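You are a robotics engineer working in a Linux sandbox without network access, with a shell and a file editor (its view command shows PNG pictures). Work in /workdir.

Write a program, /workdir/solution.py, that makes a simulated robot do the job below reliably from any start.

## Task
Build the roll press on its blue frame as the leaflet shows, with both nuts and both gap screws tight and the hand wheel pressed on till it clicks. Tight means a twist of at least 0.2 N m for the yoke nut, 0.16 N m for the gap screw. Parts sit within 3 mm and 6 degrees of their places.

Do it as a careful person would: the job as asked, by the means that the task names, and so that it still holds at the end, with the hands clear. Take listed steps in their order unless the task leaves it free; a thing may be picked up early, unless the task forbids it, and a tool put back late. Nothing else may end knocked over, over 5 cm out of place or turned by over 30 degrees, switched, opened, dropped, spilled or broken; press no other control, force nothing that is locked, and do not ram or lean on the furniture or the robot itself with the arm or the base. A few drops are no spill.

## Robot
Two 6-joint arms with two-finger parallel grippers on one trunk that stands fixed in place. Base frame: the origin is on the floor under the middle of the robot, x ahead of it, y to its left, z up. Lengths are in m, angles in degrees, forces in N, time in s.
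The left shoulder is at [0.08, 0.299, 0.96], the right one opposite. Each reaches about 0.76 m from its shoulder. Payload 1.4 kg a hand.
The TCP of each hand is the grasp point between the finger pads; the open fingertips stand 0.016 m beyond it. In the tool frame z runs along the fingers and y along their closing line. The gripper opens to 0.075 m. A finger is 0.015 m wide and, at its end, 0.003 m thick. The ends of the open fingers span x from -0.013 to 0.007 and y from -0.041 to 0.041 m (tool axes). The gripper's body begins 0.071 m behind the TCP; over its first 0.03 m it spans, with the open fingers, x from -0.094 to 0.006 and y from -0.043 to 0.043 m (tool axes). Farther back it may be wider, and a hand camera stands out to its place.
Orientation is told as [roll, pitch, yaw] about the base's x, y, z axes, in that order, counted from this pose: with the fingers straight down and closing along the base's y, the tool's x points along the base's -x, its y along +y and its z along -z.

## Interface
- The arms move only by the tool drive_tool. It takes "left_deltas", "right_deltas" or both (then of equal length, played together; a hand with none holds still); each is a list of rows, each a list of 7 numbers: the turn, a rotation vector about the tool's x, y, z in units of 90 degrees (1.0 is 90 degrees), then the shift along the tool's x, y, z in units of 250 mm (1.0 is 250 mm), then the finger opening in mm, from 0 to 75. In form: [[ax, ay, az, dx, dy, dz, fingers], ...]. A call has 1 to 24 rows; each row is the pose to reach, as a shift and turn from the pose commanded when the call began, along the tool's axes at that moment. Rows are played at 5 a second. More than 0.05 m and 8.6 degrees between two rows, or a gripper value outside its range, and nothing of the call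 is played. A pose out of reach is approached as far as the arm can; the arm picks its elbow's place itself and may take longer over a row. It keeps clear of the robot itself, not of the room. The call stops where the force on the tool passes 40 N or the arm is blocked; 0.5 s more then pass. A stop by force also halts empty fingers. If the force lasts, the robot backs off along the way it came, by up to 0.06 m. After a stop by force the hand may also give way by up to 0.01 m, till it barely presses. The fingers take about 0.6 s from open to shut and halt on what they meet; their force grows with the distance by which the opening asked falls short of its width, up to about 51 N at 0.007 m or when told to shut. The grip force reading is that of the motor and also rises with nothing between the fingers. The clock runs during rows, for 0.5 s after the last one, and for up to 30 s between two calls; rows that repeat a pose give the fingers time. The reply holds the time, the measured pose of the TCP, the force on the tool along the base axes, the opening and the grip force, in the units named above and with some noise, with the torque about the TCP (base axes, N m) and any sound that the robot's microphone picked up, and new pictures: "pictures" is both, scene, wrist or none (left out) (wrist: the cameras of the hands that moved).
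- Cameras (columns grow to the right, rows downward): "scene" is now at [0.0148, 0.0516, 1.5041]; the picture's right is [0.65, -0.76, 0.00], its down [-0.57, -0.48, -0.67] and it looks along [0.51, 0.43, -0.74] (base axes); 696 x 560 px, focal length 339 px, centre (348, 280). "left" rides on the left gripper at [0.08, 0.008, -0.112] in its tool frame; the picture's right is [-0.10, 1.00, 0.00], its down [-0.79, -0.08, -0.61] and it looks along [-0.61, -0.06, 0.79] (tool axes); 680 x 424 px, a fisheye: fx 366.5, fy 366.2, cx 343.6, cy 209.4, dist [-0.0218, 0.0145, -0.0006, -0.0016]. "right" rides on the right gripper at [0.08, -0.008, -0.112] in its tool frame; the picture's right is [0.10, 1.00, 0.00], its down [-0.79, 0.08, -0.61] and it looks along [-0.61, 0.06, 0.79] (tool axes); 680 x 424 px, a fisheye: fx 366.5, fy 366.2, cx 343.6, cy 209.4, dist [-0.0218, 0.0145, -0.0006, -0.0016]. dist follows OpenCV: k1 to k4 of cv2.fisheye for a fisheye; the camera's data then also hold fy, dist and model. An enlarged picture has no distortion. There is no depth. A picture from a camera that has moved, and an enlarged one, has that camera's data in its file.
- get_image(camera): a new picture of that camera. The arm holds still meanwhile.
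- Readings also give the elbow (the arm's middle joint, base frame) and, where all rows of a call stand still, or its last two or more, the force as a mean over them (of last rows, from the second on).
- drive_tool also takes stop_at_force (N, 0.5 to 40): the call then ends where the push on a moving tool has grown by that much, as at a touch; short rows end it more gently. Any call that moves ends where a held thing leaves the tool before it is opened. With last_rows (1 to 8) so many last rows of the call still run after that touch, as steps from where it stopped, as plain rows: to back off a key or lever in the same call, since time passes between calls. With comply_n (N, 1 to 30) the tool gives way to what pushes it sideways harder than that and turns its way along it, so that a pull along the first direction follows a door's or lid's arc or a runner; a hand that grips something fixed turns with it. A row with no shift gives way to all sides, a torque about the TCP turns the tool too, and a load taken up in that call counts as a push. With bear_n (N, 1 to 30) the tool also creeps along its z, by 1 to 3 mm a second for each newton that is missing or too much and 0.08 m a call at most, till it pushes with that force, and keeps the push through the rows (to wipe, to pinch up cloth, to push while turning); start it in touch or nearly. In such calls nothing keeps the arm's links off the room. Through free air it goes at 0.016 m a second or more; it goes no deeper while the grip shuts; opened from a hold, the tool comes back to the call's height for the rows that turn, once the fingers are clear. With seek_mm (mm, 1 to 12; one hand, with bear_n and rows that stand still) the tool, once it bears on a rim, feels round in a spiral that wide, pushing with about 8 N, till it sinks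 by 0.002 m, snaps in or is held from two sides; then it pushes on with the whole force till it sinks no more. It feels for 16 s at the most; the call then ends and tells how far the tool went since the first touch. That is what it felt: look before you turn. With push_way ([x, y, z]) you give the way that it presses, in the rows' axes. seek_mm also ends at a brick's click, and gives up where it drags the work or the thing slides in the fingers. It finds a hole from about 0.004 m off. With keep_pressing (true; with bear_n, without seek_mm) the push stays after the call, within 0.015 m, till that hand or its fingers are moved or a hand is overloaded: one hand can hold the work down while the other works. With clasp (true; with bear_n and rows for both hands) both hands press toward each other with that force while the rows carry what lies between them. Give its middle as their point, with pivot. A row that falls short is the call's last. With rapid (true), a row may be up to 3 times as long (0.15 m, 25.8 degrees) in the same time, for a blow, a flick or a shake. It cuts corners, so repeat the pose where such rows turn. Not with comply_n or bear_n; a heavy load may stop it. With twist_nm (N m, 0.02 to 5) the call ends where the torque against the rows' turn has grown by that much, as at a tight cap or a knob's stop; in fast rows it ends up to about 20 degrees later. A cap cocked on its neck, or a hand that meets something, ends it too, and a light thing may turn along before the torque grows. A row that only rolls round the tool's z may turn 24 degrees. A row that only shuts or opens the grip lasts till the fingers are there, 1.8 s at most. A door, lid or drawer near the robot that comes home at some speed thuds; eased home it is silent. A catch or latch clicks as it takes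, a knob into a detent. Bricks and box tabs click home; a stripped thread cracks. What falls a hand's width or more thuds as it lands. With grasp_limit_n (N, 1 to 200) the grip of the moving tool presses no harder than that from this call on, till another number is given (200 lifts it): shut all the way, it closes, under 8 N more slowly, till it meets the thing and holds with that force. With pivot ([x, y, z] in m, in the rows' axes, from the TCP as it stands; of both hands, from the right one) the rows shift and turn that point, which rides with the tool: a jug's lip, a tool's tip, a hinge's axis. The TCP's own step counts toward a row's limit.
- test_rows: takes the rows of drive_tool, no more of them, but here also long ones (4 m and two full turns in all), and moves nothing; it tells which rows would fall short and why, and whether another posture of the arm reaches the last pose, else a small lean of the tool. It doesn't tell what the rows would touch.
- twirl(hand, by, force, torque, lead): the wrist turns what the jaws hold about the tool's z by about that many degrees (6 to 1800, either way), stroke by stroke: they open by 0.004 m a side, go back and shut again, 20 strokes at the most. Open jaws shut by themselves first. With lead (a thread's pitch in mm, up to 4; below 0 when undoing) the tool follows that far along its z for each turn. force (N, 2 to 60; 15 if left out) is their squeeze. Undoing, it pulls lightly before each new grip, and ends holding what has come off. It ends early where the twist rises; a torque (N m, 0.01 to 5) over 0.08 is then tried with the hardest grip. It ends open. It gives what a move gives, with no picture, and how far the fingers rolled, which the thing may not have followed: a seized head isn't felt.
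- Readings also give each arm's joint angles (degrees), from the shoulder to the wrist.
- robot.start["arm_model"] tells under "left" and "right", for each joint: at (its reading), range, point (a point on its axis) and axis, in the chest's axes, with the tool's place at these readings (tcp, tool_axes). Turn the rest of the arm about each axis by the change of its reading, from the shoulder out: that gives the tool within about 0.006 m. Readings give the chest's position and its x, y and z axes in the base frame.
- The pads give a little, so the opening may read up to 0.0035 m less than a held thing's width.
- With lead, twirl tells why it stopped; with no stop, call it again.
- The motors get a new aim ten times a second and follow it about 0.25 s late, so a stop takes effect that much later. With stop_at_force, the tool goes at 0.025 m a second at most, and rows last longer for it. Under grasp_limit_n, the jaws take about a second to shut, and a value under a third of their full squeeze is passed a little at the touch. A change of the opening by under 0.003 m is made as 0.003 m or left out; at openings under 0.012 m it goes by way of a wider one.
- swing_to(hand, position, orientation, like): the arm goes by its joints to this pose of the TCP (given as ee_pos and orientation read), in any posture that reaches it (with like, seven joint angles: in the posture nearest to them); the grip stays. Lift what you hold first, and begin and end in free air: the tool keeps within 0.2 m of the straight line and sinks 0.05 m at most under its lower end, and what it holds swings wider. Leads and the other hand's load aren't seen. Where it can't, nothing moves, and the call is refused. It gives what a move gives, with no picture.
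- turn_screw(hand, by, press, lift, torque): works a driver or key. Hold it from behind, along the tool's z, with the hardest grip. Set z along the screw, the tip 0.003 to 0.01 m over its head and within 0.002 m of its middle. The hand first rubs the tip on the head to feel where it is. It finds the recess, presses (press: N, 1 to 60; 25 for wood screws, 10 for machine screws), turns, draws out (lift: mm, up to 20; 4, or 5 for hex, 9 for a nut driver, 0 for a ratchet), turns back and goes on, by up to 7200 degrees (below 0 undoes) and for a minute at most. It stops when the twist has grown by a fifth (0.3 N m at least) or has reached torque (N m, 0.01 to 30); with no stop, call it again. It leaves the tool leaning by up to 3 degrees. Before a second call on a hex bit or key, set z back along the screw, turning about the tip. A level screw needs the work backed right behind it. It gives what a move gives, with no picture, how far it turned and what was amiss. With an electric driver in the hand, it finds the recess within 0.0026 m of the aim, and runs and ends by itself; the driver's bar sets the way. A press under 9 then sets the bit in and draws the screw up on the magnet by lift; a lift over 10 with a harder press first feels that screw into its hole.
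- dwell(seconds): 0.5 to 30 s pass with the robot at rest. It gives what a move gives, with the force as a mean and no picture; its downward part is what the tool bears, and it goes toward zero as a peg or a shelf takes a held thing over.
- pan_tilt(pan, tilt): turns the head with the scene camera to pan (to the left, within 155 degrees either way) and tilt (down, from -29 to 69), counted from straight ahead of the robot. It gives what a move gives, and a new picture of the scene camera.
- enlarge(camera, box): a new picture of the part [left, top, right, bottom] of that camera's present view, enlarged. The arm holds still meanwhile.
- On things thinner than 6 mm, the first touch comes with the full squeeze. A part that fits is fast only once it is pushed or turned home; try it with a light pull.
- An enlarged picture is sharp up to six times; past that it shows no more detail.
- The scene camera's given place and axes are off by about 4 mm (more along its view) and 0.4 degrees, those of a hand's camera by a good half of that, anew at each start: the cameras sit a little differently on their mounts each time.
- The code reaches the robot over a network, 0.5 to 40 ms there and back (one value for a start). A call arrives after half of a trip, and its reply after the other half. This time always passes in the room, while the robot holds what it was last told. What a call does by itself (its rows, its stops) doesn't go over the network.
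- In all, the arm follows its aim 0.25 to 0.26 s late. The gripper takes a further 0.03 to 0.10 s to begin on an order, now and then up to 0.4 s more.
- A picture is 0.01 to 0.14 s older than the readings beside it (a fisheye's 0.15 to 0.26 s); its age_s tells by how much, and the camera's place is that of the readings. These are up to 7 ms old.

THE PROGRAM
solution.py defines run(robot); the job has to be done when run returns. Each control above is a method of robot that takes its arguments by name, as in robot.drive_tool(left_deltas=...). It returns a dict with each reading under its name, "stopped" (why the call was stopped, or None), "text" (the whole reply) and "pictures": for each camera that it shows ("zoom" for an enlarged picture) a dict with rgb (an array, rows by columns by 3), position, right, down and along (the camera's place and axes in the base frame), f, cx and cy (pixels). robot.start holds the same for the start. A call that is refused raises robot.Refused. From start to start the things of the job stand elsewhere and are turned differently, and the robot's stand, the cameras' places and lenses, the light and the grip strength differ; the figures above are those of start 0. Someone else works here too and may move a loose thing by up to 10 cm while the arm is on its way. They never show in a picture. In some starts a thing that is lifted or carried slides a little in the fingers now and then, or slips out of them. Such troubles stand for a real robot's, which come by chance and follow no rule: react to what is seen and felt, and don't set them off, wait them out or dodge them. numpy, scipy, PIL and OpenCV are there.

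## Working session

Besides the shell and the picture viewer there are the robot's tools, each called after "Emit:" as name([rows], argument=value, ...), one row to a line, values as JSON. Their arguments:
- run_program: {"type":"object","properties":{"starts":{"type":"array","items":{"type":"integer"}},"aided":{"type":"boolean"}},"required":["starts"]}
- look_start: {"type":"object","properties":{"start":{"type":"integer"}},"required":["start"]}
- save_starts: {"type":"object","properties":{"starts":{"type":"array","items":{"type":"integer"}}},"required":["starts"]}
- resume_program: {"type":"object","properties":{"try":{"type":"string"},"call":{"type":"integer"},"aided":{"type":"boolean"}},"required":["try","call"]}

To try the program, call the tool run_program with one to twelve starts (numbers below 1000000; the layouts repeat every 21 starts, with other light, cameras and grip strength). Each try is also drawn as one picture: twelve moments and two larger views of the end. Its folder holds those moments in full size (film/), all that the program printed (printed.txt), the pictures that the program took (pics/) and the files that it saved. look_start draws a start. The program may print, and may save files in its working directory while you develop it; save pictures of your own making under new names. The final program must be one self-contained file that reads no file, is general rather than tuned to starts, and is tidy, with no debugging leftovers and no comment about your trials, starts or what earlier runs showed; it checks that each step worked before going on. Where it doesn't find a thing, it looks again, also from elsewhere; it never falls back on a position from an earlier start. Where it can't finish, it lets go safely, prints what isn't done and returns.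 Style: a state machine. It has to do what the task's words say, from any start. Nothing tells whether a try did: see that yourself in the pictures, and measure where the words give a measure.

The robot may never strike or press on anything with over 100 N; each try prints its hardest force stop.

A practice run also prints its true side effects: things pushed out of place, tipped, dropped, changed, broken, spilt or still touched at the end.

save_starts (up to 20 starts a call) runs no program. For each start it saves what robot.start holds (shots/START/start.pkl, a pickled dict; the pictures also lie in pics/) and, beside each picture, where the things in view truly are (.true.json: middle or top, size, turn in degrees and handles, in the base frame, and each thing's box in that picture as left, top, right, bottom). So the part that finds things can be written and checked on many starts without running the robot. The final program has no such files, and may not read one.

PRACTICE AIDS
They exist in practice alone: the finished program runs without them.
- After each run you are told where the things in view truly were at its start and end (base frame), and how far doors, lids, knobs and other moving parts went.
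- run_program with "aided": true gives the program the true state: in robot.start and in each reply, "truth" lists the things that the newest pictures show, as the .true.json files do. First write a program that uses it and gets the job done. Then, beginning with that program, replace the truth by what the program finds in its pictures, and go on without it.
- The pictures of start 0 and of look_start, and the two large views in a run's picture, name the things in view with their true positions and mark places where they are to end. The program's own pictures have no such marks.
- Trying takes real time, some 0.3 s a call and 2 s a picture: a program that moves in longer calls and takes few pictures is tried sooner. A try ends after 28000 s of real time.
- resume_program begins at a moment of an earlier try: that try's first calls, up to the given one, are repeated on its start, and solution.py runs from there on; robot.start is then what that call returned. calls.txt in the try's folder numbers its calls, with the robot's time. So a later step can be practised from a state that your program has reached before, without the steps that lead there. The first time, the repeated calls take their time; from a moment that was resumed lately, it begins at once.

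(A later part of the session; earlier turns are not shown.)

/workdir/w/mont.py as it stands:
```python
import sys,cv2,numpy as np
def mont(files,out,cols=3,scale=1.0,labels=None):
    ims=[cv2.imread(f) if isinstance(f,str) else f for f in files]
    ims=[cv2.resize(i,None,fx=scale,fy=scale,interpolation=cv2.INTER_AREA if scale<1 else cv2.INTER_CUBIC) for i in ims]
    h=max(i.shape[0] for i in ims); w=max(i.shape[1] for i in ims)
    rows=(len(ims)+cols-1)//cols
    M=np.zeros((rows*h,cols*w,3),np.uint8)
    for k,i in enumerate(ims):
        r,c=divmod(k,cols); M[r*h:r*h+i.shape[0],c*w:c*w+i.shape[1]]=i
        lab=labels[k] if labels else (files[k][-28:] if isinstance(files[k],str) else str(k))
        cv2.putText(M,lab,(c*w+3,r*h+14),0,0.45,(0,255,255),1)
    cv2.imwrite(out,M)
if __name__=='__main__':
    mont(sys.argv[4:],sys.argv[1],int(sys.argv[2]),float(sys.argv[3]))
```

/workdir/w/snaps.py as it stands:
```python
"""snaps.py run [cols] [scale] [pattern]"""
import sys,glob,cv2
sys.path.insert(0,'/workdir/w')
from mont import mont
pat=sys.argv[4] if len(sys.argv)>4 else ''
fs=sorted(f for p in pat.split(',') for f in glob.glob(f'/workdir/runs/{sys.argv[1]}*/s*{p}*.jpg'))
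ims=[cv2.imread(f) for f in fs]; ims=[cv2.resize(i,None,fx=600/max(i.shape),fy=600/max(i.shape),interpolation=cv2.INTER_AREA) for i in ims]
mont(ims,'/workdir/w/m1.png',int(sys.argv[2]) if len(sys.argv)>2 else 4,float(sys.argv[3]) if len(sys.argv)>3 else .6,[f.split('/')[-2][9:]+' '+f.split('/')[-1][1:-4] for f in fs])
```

```bash
cd /workdir; cat src/h_plan.py w/devlib.py w/build.py w/n.sh w/dev.py
```

```text
# ---------------------------------------------------------------- planning

class Seat:
    """A place in the press. Counted back along `way`: where the part meets its guides, and how high it may be let go."""

    def __init__(self, kind, name, at, entry, drop, way=-EZ):
        self.kind, self.name, self.T = kind, name, pose(np.array(at) * MM)
        self.entry, self.drop, self.way = entry * MM, drop * MM, way

    def at(self, rise):
        return shifted(self.T, -rise * self.way)


def press_seats():
    lower, upper = SILL_TOP + HALF_HIGH, SILL_TOP + HALF_HIGH + DOUBLE_HIGH
    yoke_top, screw_tip = POST_TOP + YOKE_HIGH, upper + HALF_HIGH

    def pair(kind, z, entry, drop, x=0.0):
        return [Seat(kind, f"{name} {kind}", (-side * x, side * STAND_Y, z), entry, drop) for name, side in SIDE.items()]

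    return [*pair("lower half", SILL_TOP, POST_TOP - SILL_TOP, 45),
            Seat("lower roll", "lower roll", (0, 0, lower), 7, 0),
            *pair("double", lower, POST_TOP - lower, 28),
            Seat("upper roll", "upper roll", (0, 0, upper), 7, 0),
            *pair("upper half", upper, POST_TOP - upper, 13),
            Seat("yoke", "yoke", (0, 0, POST_TOP), STUD_TOP - POST_TOP, 5),
            *pair("nut", yoke_top, STUD_TOP - yoke_top, 0, STUD_X),
            *pair("screw", screw_tip, yoke_top - screw_tip, 0),
            Seat("table", "rear table", (BLOCK_X, 0, BLOCK_TOP), PEG_TOP - BLOCK_TOP, 5),
            Seat("table", "front table", (-BLOCK_X, 0, BLOCK_TOP), PEG_TOP - BLOCK_TOP, 5),
            Seat("wheel", "hand wheel", (0, -81.5 - HUB_END, upper), SHAFT_END - 81.5, 0, EY)]


THREADED = ("nut", "screw")


def resting_pose(kind, T):
    """The pose T, set level on the bench or on the part's stand."""
    level = shifted(footing(T), LOOKS[kind].height * EZ)
    return level @ pose(R=rot(pose_step(level, T)[4] * EY)) if kind == "wheel" else level


class Part:
    """A loose part on the bench."""

    def __init__(self, kind, T):
        self.kind, self.shape = kind, SHAPES[kind]
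        self.T = resting_pose(kind, T @ pose(R=rot(np.pi * EZ)) if kind == "yoke" and T[0, 0] < 0 else T)


class Grip:
    """The tool's pose in a part's axes, with a spot of the finger pads (x, z) on a point of the part."""

    def __init__(self, point, bearing, tilt, width, cost=0.0, pad=(0, 8)):
        self.T = pose(np.array(point) * MM, tool_axes(tilt * DEG, bearing * DEG)) @ pose((-pad[0] * MM, 0, -pad[1] * MM))
        self.width, self.cost = width * MM, cost + 3 * (max(0, tilt - 20) / 35) ** 2 + max(0, 10 - tilt) / 30
        self.wide = min(self.width + 14 * MM, 75 * MM)
        self.loose = self.width + 6 * MM


def grips(kind):
    tilts = range(-20, 71, 5)
    if kind in ("lower half", "upper half", "double"):
        top = DOUBLE_HIGH if kind == "double" else HALF_HIGH
        spots = [(0, -5, 0), (-6, -4.5, 0.2), (-11, -3.5, 0.6), (-9, 0, 1.0)]
        return [Grip((x, 0, top + z), 0, tilt, 25, cost) for x, z, cost in spots for tilt in tilts]
    if kind in ("lower roll", "upper roll"):
        return [Grip((0, 8, 0), b, tilt, 32.8, abs(tilt) / 60, (-3, 4)) for b in (-90, 90) for tilt in range(-10, 41, 10)]
    if kind == "yoke":
        arms = [Grip((x, y, 12), b, tilt, 24, 3) for x in (-27, 27) for y in (-66, 66) for b in (0, 180) for tilt in tilts]
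        return arms + [Grip((0, 0, 12), b, tilt, 24.2) for b in (-90, 90) for tilt in tilts]
    if kind == "nut":
        return [Grip((0, 0, 13.5), 0, tilt, 23.2, pad=(1, 10)) for tilt in tilts]
    if kind == "screw":
        return [Grip((0, 0, 46), 0, tilt, 30.2) for tilt in tilts]
    if kind == "table":
        spots = [(0, 32, 0), (-9, 33, 0.3), (9, 33, 0.3), (-16, 35, 1), (15, 37, 1)]
        across = [Grip((0, y, 32), 90, tilt, 41.8, 1.5) for y in (0, -18) for tilt in tilts]
        return [Grip((x, 0, z), 0, tilt, 54, cost) for x, z, cost in spots for tilt in tilts] + across
    return [Grip((0, 7, 0), b, tilt, 60.8, 1.5 - b * tilt / 3600, (-3, 4)) for b in (-90, 90) for tilt in range(0, 51, 10)]


def likenesses(kind):
    """The turns that leave a part as it is."""
    if kind in ("nut", "screw"):
        return [pose(R=rot(a * DEG * EZ)) for a in range(0, 360, 10)]
    if kind in ("lower roll", "upper roll", "wheel"):
        return [pose(R=rot(a * DEG * EY)) for a in range(-90, 91, 5)]
    return [pose(R=rot(a * DEG * EZ)) for a in ([0] if kind == "yoke" else [0, 180])]


def gap(shape, T, solids, cap=6 * MM):
    """The least distance between a shape and the solids, up to `cap`."""
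    least = cap
    for other, place in solids:
        D = inv(place) @ T
        if norm(apply(D, shape.middle) - other.middle) < shape.size + other.size + cap:
            least = min(least, other.distance(apply(D, shape.skin), cap), shape.distance(apply(inv(D), other.cloud), cap))
    return least


def lowest(shape, T):
    return apply(T, shape.cloud)[:, 2].min()


def strain(arm, poses):
    """The cost of standing in these poses; inf if one is out of reach."""
    room = min(arm.solve(T)[1] for T in poses)
    return np.inf if room < 0 else 2 * max(0, 1 - room / (15 * DEG)) ** 2


def crowding(least):
    return np.inf if least < 1.5 * MM else 3 * max(0, 1 - least / (6 * MM)) ** 2


def hover_over(kind):
    """How far the hand rises from a grip until the part, or the fingers, are clear."""
    return {"screw": 40, "wheel": 55, "table": 35, "yoke": 30}.get(kind, 38) * MM


def bench_cost(arm, grip, T, kind, solids, bound):
    """The cost of coming down on a part on the bench with the tool at T."""
    hand = hand_shape(arm.hand, grip.wide)
    cost = strain(arm, [T, shifted(T, hover_over(kind) * EZ)]) + 2 * abs(T[2, 1]) ** 2
    least = lowest(hand, T) + 2 * MM
    for rise in (0, 12, 25, 40):
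        if cost + crowding(least) < bound:
            least = min(least, gap(hand, shifted(T, rise * MM * EZ), solids))
    return cost + crowding(least)


def seat_cost(arm, grip, seat, held, solids, bound):
    """The cost of bringing a part to its seat with the tool at `held` in its axes, and the rise at which to let go."""
    hand = hand_shape(arm.hand, grip.loose)
    cost = strain(arm, [seat.at(rise) @ held for rise in (seat.drop, approach_rise(seat))]) + 2 * abs(held[2, 1]) ** 2
    least, best = 6 * MM, (np.inf, 0.0)
    rises = np.r_[np.arange(approach_rise(seat), seat.drop, -15 * MM), np.linspace(seat.drop, 0, 1 + int(seat.drop / (2.4 * MM)))]
    for rise in rises:
        if cost + crowding(least) >= min(bound, best[0]):
            break
        least = min(least, gap(hand, seat.at(rise) @ held, solids))
        if rise <= seat.drop:
            best = min(best, (cost + crowding(least) + 2 * rise / max(seat.drop, MM), rise))
    return best


def sweep(arm, seat, grip, solids):
    """The widest range of bearings over which a grip can turn a threaded part, on all its way down."""
    hand = hand_shape(arm.hand, grip.loose)
    best, run = [0.0], []
    for bearing in np.arange(-180, 180, 5) * DEG:
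        poses = [seat.at(rise) @ pose(R=rot(bearing * EZ)) @ grip.T for rise in (0, approach_rise(seat))]
        free = min(arm.solve(T)[1] for T in poses) > 8 * DEG and min(gap(hand, T, solids) for T in poses) > 3 * MM
        run = run + [bearing] if free else []
        best = max(best, run, key=len)
    return best[0], best[-1]


def approach_rise(seat):
    """The rise from which a part comes straight to its seat."""
    top = {"lower roll": STUD_TOP + 16, "upper roll": STUD_TOP + 16, "yoke": STUD_TOP + 20, "table": 55}.get(seat.kind, STUD_TOP + 8) * MM
    return seat.entry + 10 * MM if seat.kind == "wheel" else top - seat.T[2, 3]


class Plan:
    """Which arm takes which part with which grip; `take` and `give` are the tool's poses in part and seat axes."""

    def __init__(self, cost, arm, part, grip, take, seat, give, release):
        self.cost, self.arm, self.part, self.grip, self.take = cost, arm, part, grip, take
        self.seat, self.give, self.release = seat, give, release


def best_plan(arms, parts, seat, solids_without):
    """The cheapest way to bring one of the parts to the seat, or None. `solids_without(part)` lists the obstacles."""
    best, bound = None, 14.0
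    turns = likenesses(seat.kind)
    for arm in arms:
        for grip in sorted(grips(seat.kind), key=lambda g: g.cost):
            holds = [turn @ grip.T for turn in turns]
            takes = [(strain(arm, [part.T @ h]), i, j) for i, part in enumerate(parts) for j, h in enumerate(holds)]
            gives = [(strain(arm, [seat.at(seat.entry) @ h]) + 2 * h[2, 1] ** 2, j) for j, h in enumerate(holds)]
            there, give, release = bound - grip.cost - min(takes)[0], None, 0.0
            if seat.kind in THREADED and min(gives)[0] < there:
                low, high = sweep(arm, seat, grip, solids_without(None))
                gives, there, give = [], max(0, 400 * DEG / (high - low + DEG) - 5), pose(R=rot(high * EZ)) @ grip.T
            for least, j in sorted(gives):
                if least < there:
                    cost, rise = seat_cost(arm, grip, seat, holds[j], solids_without(parts[min(takes)[1]]), there)
                    if cost < there:
                        there, give, release = cost, holds[j], rise
            for least, i, j in sorted(takes) if give is not None else []:
                if grip.cost + there + least < bound:
                    solids = solids_without(None)
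                    cost = grip.cost + there + bench_cost(arm, grip, parts[i].T @ holds[j], seat.kind, solids, bound - grip.cost - there)
                    if cost < bound:
                        best, bound = Plan(cost, arm, parts[i], grip, holds[j], seat, give, release), cost
    return best


class Winding:
    """How an arm turns a threaded part: with this grip, in strokes from the bearing `high` to `low`."""

    def __init__(self, arm, seat, grip, low, high):
        self.arm, self.seat, self.grip, self.low, self.high = arm, seat, grip, low, high
        self.bias = np.zeros(3)  # by how much the hand must aim off to take the part in the middle

    def tool(self, bearing, rise):
        return self.seat.at(rise) @ pose(R=rot(bearing * EZ)) @ pose(self.bias) @ self.grip.T

    def arc(self, first, last, rise, stride):
        """The joint angles from one bearing to another, with a gentle start and end."""
        pace = np.r_[0, 0.5, np.ones(max(1, int(abs(last - first) / stride))), 0.5]
        return np.array([self.arm.solve(self.tool(first + (last - first) * s, rise))[0] for s in np.cumsum(pace) / pace.sum()])


def best_winding(arms, seat, solids):
    """The arm and grip with the longest stroke; of equal ones, the most upright."""
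    choices = [Winding(arm, seat, grip, *sweep(arm, seat, grip, solids)) for grip in grips(seat.kind)[4::2] for arm in arms]
    best = max(choices, key=lambda w: min(w.high - w.low, 130 * DEG) - 10 * DEG * w.grip.cost)
    spare = max(0, best.high - best.low - 130 * DEG) / 2
    return Winding(best.arm, seat, best.grip, best.low + spare, best.high - spare)


class Bench:
    """What stands where: the press as far as it is built, the loose parts, their stands, the leaflet, the robot's chest."""

    def __init__(self, base):
        self.base = base
        self.press, self.parts, self.stands = [(FRAME, np.eye(4))], [], []

    def add(self, part):
        self.parts.append(part)
        place = footing(part.T)
        if part.kind in STANDS and all(norm((place - T)[:3, 3]) > 15 * MM for _, T in self.stands):
            self.stands.append((STANDS[part.kind], place))

    def visible(self, without=None):
        return self.press + self.stands + [(p.shape, p.T) for p in self.parts if p is not without]

    def solids(self, without=None):
        return self.visible(without) + [(LEAFLET, np.eye(4)), (CHEST, self.base)]


def ascent(arm, q, bodies, height):
    """The joint angles on the way up from q until everything in the hand is above `height`."""
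    route = [q]
    while len(route) < 30 and min(lowest(shape, arm.tool(route[-1]) @ place) for shape, place in bodies) < height:
        q, room = arm.solve(shifted(arm.tool(route[-1]), 10 * MM * EZ))
        route.append(q if room > 8 * DEG else route[-1] - 1 * DEG * np.eye(6)[1])
    return route


def paced(arm, route, stride=32 * MM):
    """The route in even steps, one a row, with a gentle start and end."""
    poses = [arm.tool(q) for q in route]
    steps = [pose_step(a, b) for a, b in zip(poses, poses[1:])]
    along = np.cumsum([0] + [max(norm(s[:3]) / stride, norm(s[3:]) / (6.5 * DEG), 1e-6) for s in steps])
    pace = np.ones(int(along[-1] + 2.3))
    pace[[0, -1]] = 0.35
    marks = np.cumsum(pace) / pace.sum() * along[-1]
    return np.array([np.interp(marks, along, joint) for joint in np.transpose(route)]).T


def passage(arm, goal, bodies, solids):
    """The lowest route to the joint angles `goal` that keeps the bodies in the hand clear of the solids."""
    def room(q):
        T = arm.tool(q)
        return min(min(gap(shape, T @ place, solids, 20 * MM), lowest(shape, T @ place)) for shape, place in bodies)

    start = arm.angles()
    near = norm((arm.tool(goal) - arm.tool())[:2, 3]) < 50 * MM
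    routes = []
    for height in np.array([0] * near + [80, 110, 140, 170, 200, 240]) * MM:
        up, down = ascent(arm, start, bodies, height), ascent(arm, goal, bodies, height)
        across = np.linspace(up[-1], down[-1], 3 + int(np.abs(up[-1] - down[-1]).max() / (2 * DEG)))
        route = up + list(across[1:-1]) + down[::-1]
        least = min(room(q) for q in across)
        routes.append((least, route))
        if least >= (min(room(start), room(goal)) - 1 * MM if height == 0 else 15 * MM):
            return paced(arm, route)
    return paced(arm, max(routes, key=lambda r: r[0])[1])


def viewpoint(arm, target, tilt, bearing, distance):
    """The tool's pose from which the hand camera looks straight at the target."""
    R = tool_axes(tilt, bearing)
    return pose(target - R @ (arm.mount[:3, 3] + distance * arm.mount[:3, 2]), R)
# ---------------------------------------------------------------- development only
import glob, io, os, pickle, time, traceback
UNITS = np.array([MM] * 3 + [DEG] * 3)
np.set_printoptions(precision=2, suppress=True, linewidth=200)
DEV = dict(n=0, pic=0, log=[], t=0.0, robot=None, stop=None)
def note(*a):
    with open("notes.txt", "a") as f:
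        print(f"[{DEV['n']} {DEV['t']:.0f}s]", *[round(float(x), 3) if isinstance(x, (float, np.floating)) else x for x in a], file=f)
def trace(tag, arm, **k):
    DEV["log"].append(dict(tag=tag, n=DEV["n"], hand=arm.hand, q=arm.q.copy(), angles=arm.angles(), state=arm.state.copy(), wrench=np.r_[arm.force, arm.torque], weight=arm.weight, width=arm.width, **k))
    if tag == "settled": note("  settled", k["tries"], round(k["size"], 2), k["miss"] / UNITS)
    if tag == "locate": note("  locate", round(k["share"], 2), k["step"] / UNITS, "chi", round(k["chi"], 1))
def replay(shape, T, info, view, blockers, search, fit):
    name = [k for k, v in SHAPES.items() if v is shape] + ["frame" if shape in (FRAME, YOKED) else "other"]
    v = view.at(view.T); v.rgb = cv2.imencode(".jpg", view.rgb, [cv2.IMWRITE_JPEG_QUALITY, 96, cv2.IMWRITE_JPEG_SAMPLING_FACTOR, cv2.IMWRITE_JPEG_SAMPLING_FACTOR_444])[1]; v.cache = {}
    with open(f"k{DEV['n']:04d}_{name[0].replace(' ', '')}.pkl", "wb") as f: Saver(f).dump((shape, T, info, v, blockers, search, fit))
def _names():
    d = {id(v): ("g", k) for k, v in globals().items() if isinstance(v, (type, Shape)) and getattr(v, "__module__", __name__) == __name__}
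    d.update({id(v): ("s", k) for k, v in SHAPES.items()}); d.update({id(v): ("t", k) for k, v in STANDS.items()})
    d[id(DEV["robot"])] = ("r", 0); d.pop(id(None), None)
    return d
class Saver(pickle.Pickler):
    def persistent_id(s, o):
        if not hasattr(s, "names"): s.names = _names()
        if isinstance(o, dict) and "pictures" in o and "text" in o: return ("v", {k: v for k, v in o.items() if k != "pictures"})
        if isinstance(o, Shape) and hasattr(o, "key"): return ("h", o.key)
        return s.names.get(id(o))
class Loader(pickle.Unpickler):
    def persistent_load(s, p):
        return {"g": lambda k: globals()[k], "s": SHAPES.get, "t": STANDS.get, "r": lambda k: DEV["robot"], "v": lambda k: k, "h": lambda k: gripper_shape(*k)}[p[0]](p[1])
_gripper_shape = gripper_shape
def gripper_shape(*k):
    s = _gripper_shape(*k); s.key = k; return s
class Counting:
    def __init__(s, robot): s.r = robot; s.start = robot.start; s.Refused = robot.Refused
    def __getattr__(s, name):
        def call(**k):
            r = getattr(s.r, name)(**k); DEV["n"] += 1; DEV["t"] = r.get("t", DEV["t"])
            for cam, p in r.get("pictures", {}).items():
                if name in ("enlarge", "get_image"): DEV["last"] = (DEV["n"], cam)
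            if r.get("stopped"): note("STOPPED", name, r["stopped"])
            for line in r["text"].splitlines():
                if any(w in line.lower() for w in ("sound", "click", "thud", "crack", "heard", "short", "microphone")): note("TEXT", line[:200])
            return r
        return call
def checkpoint(job, state):
    name = state.__name__
    note("==", name, job.seats[0].name if job.seats else "")
    if job.wide is not None: job.wide.cache = {}
    wide = job.wide.rgb if job.wide is not None else None
    if job.wide is not None: job.wide.rgb = None
    lenses = [a.lens.rgb for a in job.arms]
    for a in job.arms: a.lens.rgb = None
    with open(f"c{DEV['n']:04d}_{name}.ck", "wb") as f: Saver(f).dump((job, name, DEV["n"]))
    if job.wide is not None: job.wide.rgb = wide
    pickle.dump(DEV["log"], open("log.pkl", "wb"))
    if STOP and STOP(job, name): raise SystemExit
def develop(robot):
    DEV["robot"] = Counting(robot)
    try:
        if RESUME and robot.start["t"] > 0:
            job, name, DEV["n"] = Loader(open(RESUME, "rb")).load()
            fresh = Job(type("R", (), dict(start=pickle.load(open("/workdir/shots/1/start.pkl", "rb")))))
            for k, v in fresh.__dict__.items(): job.__dict__.setdefault(k, v)
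            for a in job.arms:
                for k, v in fresh.arms[0].__dict__.items(): a.__dict__.setdefault(k, np.copy(v) if isinstance(v, np.ndarray) else v)
            if EXPERIMENT: EXPERIMENT(job)
            else: job.run(getattr(job, RESUME_STATE or name))
        else:
            job = Job(DEV["robot"]); job.run(job.begin)
    except SystemExit: pass
    except Exception:
        note(traceback.format_exc()); print(traceback.format_exc()[-600:])
    pickle.dump(DEV["log"], open("log.pkl", "wb"))
    return True
RESUME = RESUME_STATE = STOP = EXPERIMENT = None
def snap(job, arm=None, at=None, r=0.05, tag=""):
    """Save close pictures of a spot from the scene camera and the hand camera."""
    at = job.plan.seat.at(job.plan.seat.entry)[:3, 3] if at is None else np.asarray(at, float)
    job.wide.rgb = np.zeros((560, 696, 3), np.uint8) if job.wide.rgb is None else job.wide.rgb
    v = enlarged(job.robot, job.wide, around(at, r, (-r, r)))
    if v is not None: cv2.imwrite(f"s{DEV['n']:04d}_scene{tag}.jpg", v.rgb[:, :, ::-1])
    if arm is not None:
        v = arm.look(around(at, 0.6 * r, (-0.6 * r, 0.6 * r)), 70); cv2.imwrite(f"s{DEV['n']:04d}_hand{tag}.jpg", v.rgb[::-1, ::-1, ::-1])
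def brief(r):
    return " | ".join(l for l in r["text"].splitlines() if not l.startswith(("left_", "right_", "t:", "chest", "head ")))[:500]
"""build.py [final] | [key=value ...] [x=file]"""
import glob,sys,re
src='\n\n'.join(open(f).read().rstrip('\n')+'\n' for f in sorted(glob.glob('/workdir/src/*.py')))
if sys.argv[1:2]==['final']:
    src=''.join(l for l in src.splitlines(True) if not l.rstrip().endswith('# DEV'))
else:
    src+='\n\n'+open('/workdir/w/devlib.py').read()
    for a in sys.argv[1:]:
        k,v=a.split('=',1)
        if k=='x': src+='\n'+open(v).read()
        elif k=='resume':
            run,n=v.split(':'); f=sorted(glob.glob(f'/workdir/runs/{run}*/c{int(n):04d}_*.ck'),key=__import__('os').path.getmtime)[-1]; src+=f'\nRESUME={f!r}\n'; print(f)
        elif k=='state': src+=f'\nRESUME_STATE={v!r}\n'
        elif k=='stop': src+=f'\nSTOP=lambda job,name: name=="choose" and job.seats and job.seats[0].name=={v!r}\n'
open('/workdir/solution.py','w').write(src)
compile(src,'solution.py','exec')
#!/bin/bash
# n.sh RUN regex [width]
for d in /workdir/runs/$1*; do echo "## ${d##*/}"; grep -E "$2" $d/notes.txt | sed -E 's/ +/ /g; s/\[ /[/g; s/ \]/]/g' | cut -c1-${3:-140}; done
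import glob,os,pickle,json,sys
for _f in sorted(glob.glob('/workdir/src/*.py'))+['/workdir/w/devlib.py']: exec(compile(open(_f).read(),_f,'exec'))
def note(*a): print(*[round(float(x), 3) if isinstance(x, (float, np.floating)) else x for x in a])
def replay(*a): pass
np.set_printoptions(precision=2,suppress=True,linewidth=170)
sys.path.insert(0,'/workdir/w')
from mont import mont
def loadpic(f):
    f=f[:-4] if f.endswith('.png') else f
    p=pickle.load(open(f+'.pkl','rb')) if os.path.exists(f+'.pkl') else json.load(open(f+'.json'))
    p['rgb']=cv2.imread(f+'.png')[:,:,::-1].copy(); return p
def loadkept(f):
    a=list(Loader(open(f,'rb')).load()); a[3].rgb=cv2.imdecode(a[3].rgb,1); return a
def loadck(f): return Loader(open(f,'rb')).load()[0]
def draw(view,items,flip=False,scale=1,crop=None,pad=25):
    im=cv2.resize(view.rgb[:,:,::-1],None,fx=scale,fy=scale,interpolation=cv2.INTER_CUBIC).copy(); allu=[]
    for sh,T in items:
        P,_,_,col,cont,_=sh.outline(apply(inv(T),view.T[:3,3]))
        u=(view.project(apply(T,P))+.5)*scale-.5; allu.append(u)
        for q,c in zip(u,cont):
            if np.abs(q).max()<5000: cv2.circle(im,(int(q[0]*16),int(q[1]*16)),10,(0,255,0) if c else (255,0,255),-1,cv2.LINE_AA,4)
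    if crop:
        u=allu[-1]; a=np.maximum(u.min(0)-pad,0).astype(int); b=(u.max(0)+pad).astype(int); im=im[a[1]:b[1],a[0]:b[0]]
    return im[::-1,::-1].copy() if flip else im
def drawres(v,shape,T,bl,scale=2,reach=5,flip=True):
    im=cv2.resize((255*(v.rgb/255)**.75).astype(np.uint8)[:,:,::-1],None,fx=scale,fy=scale,interpolation=cv2.INTER_CUBIC).copy()
    P,uv,nr,col,con,idx=seen_edges(shape,T,v,bl); off,w=nearest_edges(v,uv,nr,col,con,reach)
    for u,n,o,k,c in zip((uv+.5)*scale-.5,nr,off,w,con):
        a=tuple((u*16).astype(int)); b=tuple(((u+n*o*scale*4)*16).astype(int))
        if k>.05: cv2.line(im,a,b,(0,0,255),1,cv2.LINE_AA,4)
        cv2.circle(im,a,20,((0,255,0) if c else (255,0,255)) if k>.05 else (255,255,0),-1,cv2.LINE_AA,4)
    return im[::-1,::-1].copy() if flip else im
```

```bash
cd /workdir; export OMP_NUM_THREADS=1; python3 w/build.py resume=031_start12:690 "stop=rear table"; ls runs/031_start12 | head -50
```

```text
/workdir/runs/031_start12/c0690_wind.ck
c0658_choose.ck
c0658_pick.ck
c0666_carry.ck
c0671_insert.ck
c0680_start_thread.ck
c0683_reach_knob.ck
c0690_wind.ck
calls.txt
film
film.png
k0660_screw.pkl
k0663_screw.pkl
k0669_frame.pkl
k0670_screw.pkl
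k0673_frame.pkl
k0677_frame.pkl
k0679_frame.pkl
k0688_frame.pkl
k0689_screw.pkl
log.pkl
notes.txt
pics
printed.txt
s0680_hand.jpg
solution.py
```

Emit:
resume_program(try="031_start12", call=690)

```text
start 12: the program ran to its end; ended at 1574 s after 173 calls; force stops 0; side effects: none; picture: runs/032_start12/film.png
truly, at the start (base frame, m): 
truly, at the end (base frame, m): lower roll middle [0.59, 0.015, 0.789], turned 180.0 degrees; long-ended upper roll middle [0.59, 0.005, 0.824], turned 0.0 degrees; press yoke middle [0.59, 0.01, 0.852], turned -91.0 degrees; half bearing middle [0.59, -0.056, 0.781], turned -90.0 degrees; double bearing middle [0.59, -0.056, 0.807], turned -90.0 degrees; half bearing middle [0.59, 0.076, 0.833], turned -90.0 degrees; feed table middle [0.638, -0.191, 0.758], turned -127.0 degrees; half bearing middle [0.59, 0.076, 0.781], turned -90.0 degrees; double bearing middle [0.59, 0.076, 0.807], turned -90.0 degrees; half bearing middle [0.59, -0.056, 0.833], turned -90.0 degrees; feed table middle [0.743, -0.317, 0.758], turned -66.0 degrees; yoke nut middle [0.616, -0.056, 0.867], turned 2.0 degrees; gap screw middle [0.589, -0.056, 0.87], turned -70.0 degrees; yoke nut middle [0.564, 0.076, 0.867], turned -41.0 degrees; gap screw middle [0.591, 0.076, 0.87], turned -60.0 degrees; hand wheel middle [0.458, -0.196, 0.776], turned 15.0 degrees
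```

```bash
cd /workdir; w/n.sh 032 "==|knob|twists|STOP|TEXT|TROUBLE|winding|dive" 200; w/n.sh 032 stroke 100 | awk 'NR%4==0'; python3 w/snaps.py 032 3 0.5
```

```text
## 032_start12
[690 0s] == wind left screw
[699 1239s] knob 0.75 [-0.26 1.06 6.8 -0.22 -0.08 -10.54]
[699 1239s] == wind left screw
[708 1264s] knob 0.56 [0.13 0.41 5.14 -0.15 0.05 10.93]
[708 1264s] == wind left screw
[717 1290s] knob 0.71 [0.09 0.91 3.99 -0.26 -0.04 7.71]
[717 1290s] == wind left screw
[726 1315s] knob 0.79 [-0.13 1.15 2.54 -0.24 -0.14 2.94]
[726 1315s] == wind left screw
[735 1340s] knob 0.74 [-0.1 1.02 1.03 -0.21 -0.15 0.34]
[735 1340s] == tighten left screw
[738 1344s] knob 0.48 [-0.65 -0.18 1.02 0. -0.08 0.51]
[741 1348s] twists [0. 0.47 0.68]
[745 1350s] knob 0.45 [-0.49 -0.19 0.97 -0.03 -0.05 -0.33]
[748 1352s] == choose right screw
[748 1352s] == pick right screw
[759 1375s] == carry right screw
[763 1381s] == insert right screw
[771 1388s] dive [0.62 0.16 15.96 0.06 0.2 -0.] 0.143 [-0.8 -0.1 1.2]
[779 1393s] dive [1.93 1.33 15.77 0.45 0.2 0.] 0.331 [-2. 0.49 -0.1]
[787 1399s] dive [-3.41 -3.01 8.36 -0.68 1.41 -0.] 7.744 [-4.4 -1.71 2.7]
[788 1399s] == start_thread right screw
[791 1406s] == reach_knob right screw
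[791 1406s] winding right [0.77 0. -0.64] -25.0 50.0
[794 1408s] knob 0.61 [-0.74 0.13 8.5 -0.04 -0.26 4.45]
[795 1410s] == wind right screw
[804 1436s] knob 0.43 [-0.05 0.04 6.94 0. 0.02 -4.74]
[804 1436s] == wind right screw
[813 1461s] knob 0.43 [-0.03 0.03 5.62 -0.08 0.04 -0.81]
[813 1461s] == wind right screw
[822 1487s] knob 0.48 [-0.36 0.01 4.42 0.01 -0.12 -1.8]
[822 1487s] == wind right screw
[831 1512s] knob 0.4 [0.03 0.16 3.17 -0.03 0.03 -3.53]
[831 1512s] == wind right screw
[840 1538s] knob 0.39 [-0.09 0.03 1.82 -0.03 -0. -4.31]
[840 1538s] == wind right screw
[848 1560s] knob 0.43 [0.19 0.13 0.64 0.01 0.07 4.81]
[848 1560s] == tighten right screw
[851 1563s] knob 0.38 [-0.26 0.05 0.77 0.07 -0.01 -8.3]
[856 1569s] twists [0. 0.71 0.93]
[860 1571s] knob 0.48 [-0.04 0.18 0.63 -0.07 0.13 -0.54]
[863 1574s] == choose rear table
[693 1226s] stroke [-0.73 0.94 -0.24] [-3.38 0. 0.25] [-2.9 -0.21 0.2] 0.1 29.3
[700 1243s] stroke [-0.66 -1.13 0.21] [-5.15 0. -0.04] [-2. -1.41 -0.4] 0.07 29.6
[704 1259s] stroke [1. -0.31 0.09] [-4.87 0. 0.21] [-1.4 -0.6 0.3] 0.06 29.3
[711 1277s] stroke [-1.11 -2.22 0.09] [-3.94 0. 0.22] [-2. -0.31 0.6] 0.06 29.6
[718 1294s] stroke [-0.93 -1.55 -0.38] [-3.23 0. 0.45] [-1.29 -2.2 -0.1] 0.08 29.6
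[722 1310s] stroke [0.53 -0.91 -0.25] [-3.93 0. 0.07] [-3. -0.71 0.1] 0.09 29.6
[729 1328s] stroke [-0.84 -0.61 -0.19] [-5.03 0. 0.4] [-1.1 -1.1 -0.6] 0.06 29.6
[796 1414s] stroke [1.02 -1.43 0.99] [0. 0. 0.] [-1.99 -2.51 0.6] 0.07 29.6
[800 1430s] stroke [1.09 -0.24 0.3] [1.22 0. 0.57] [-2.09 -2.01 -0.] 0.1 29.6
[807 1448s] stroke [-1.15 -0.39 -1.1] [2.16 0. 1.2] [-2.99 -2.91 -0.2] 0.1 29.6
[814 1466s] stroke [0.51 -1.25 1.27] [1.39 0. 0.87] [-1.59 -3.3 -0.3] 0.04 29.6
[818 1482s] stroke [0.2 -0.43 -0.24] [0.93 0. 0.58] [-2.89 -2.11 0.3] 0.08 29.6
[825 1499s] stroke [0.17 -2.01 -0.89] [1.96 0. 0.9] [-2.39 -2.01 -0.3] 0.1 29.6
[832 1517s] stroke [-0.3 -1.24 -1.67] [1.97 0. 1.33] [-2.89 -2.11 -0.1] 0.08 29.6
[836 1533s] stroke [-0.4 -2.45 0.7] [2.43 0. 0.2] [-1.59 -2.9 0.6] 0.08 29.3
[843 1550s] stroke [0.1 -1.62 0.35] [1.83 0. 0.34] [-2.19 -2.91 -0.1] 0.09 29.6
```

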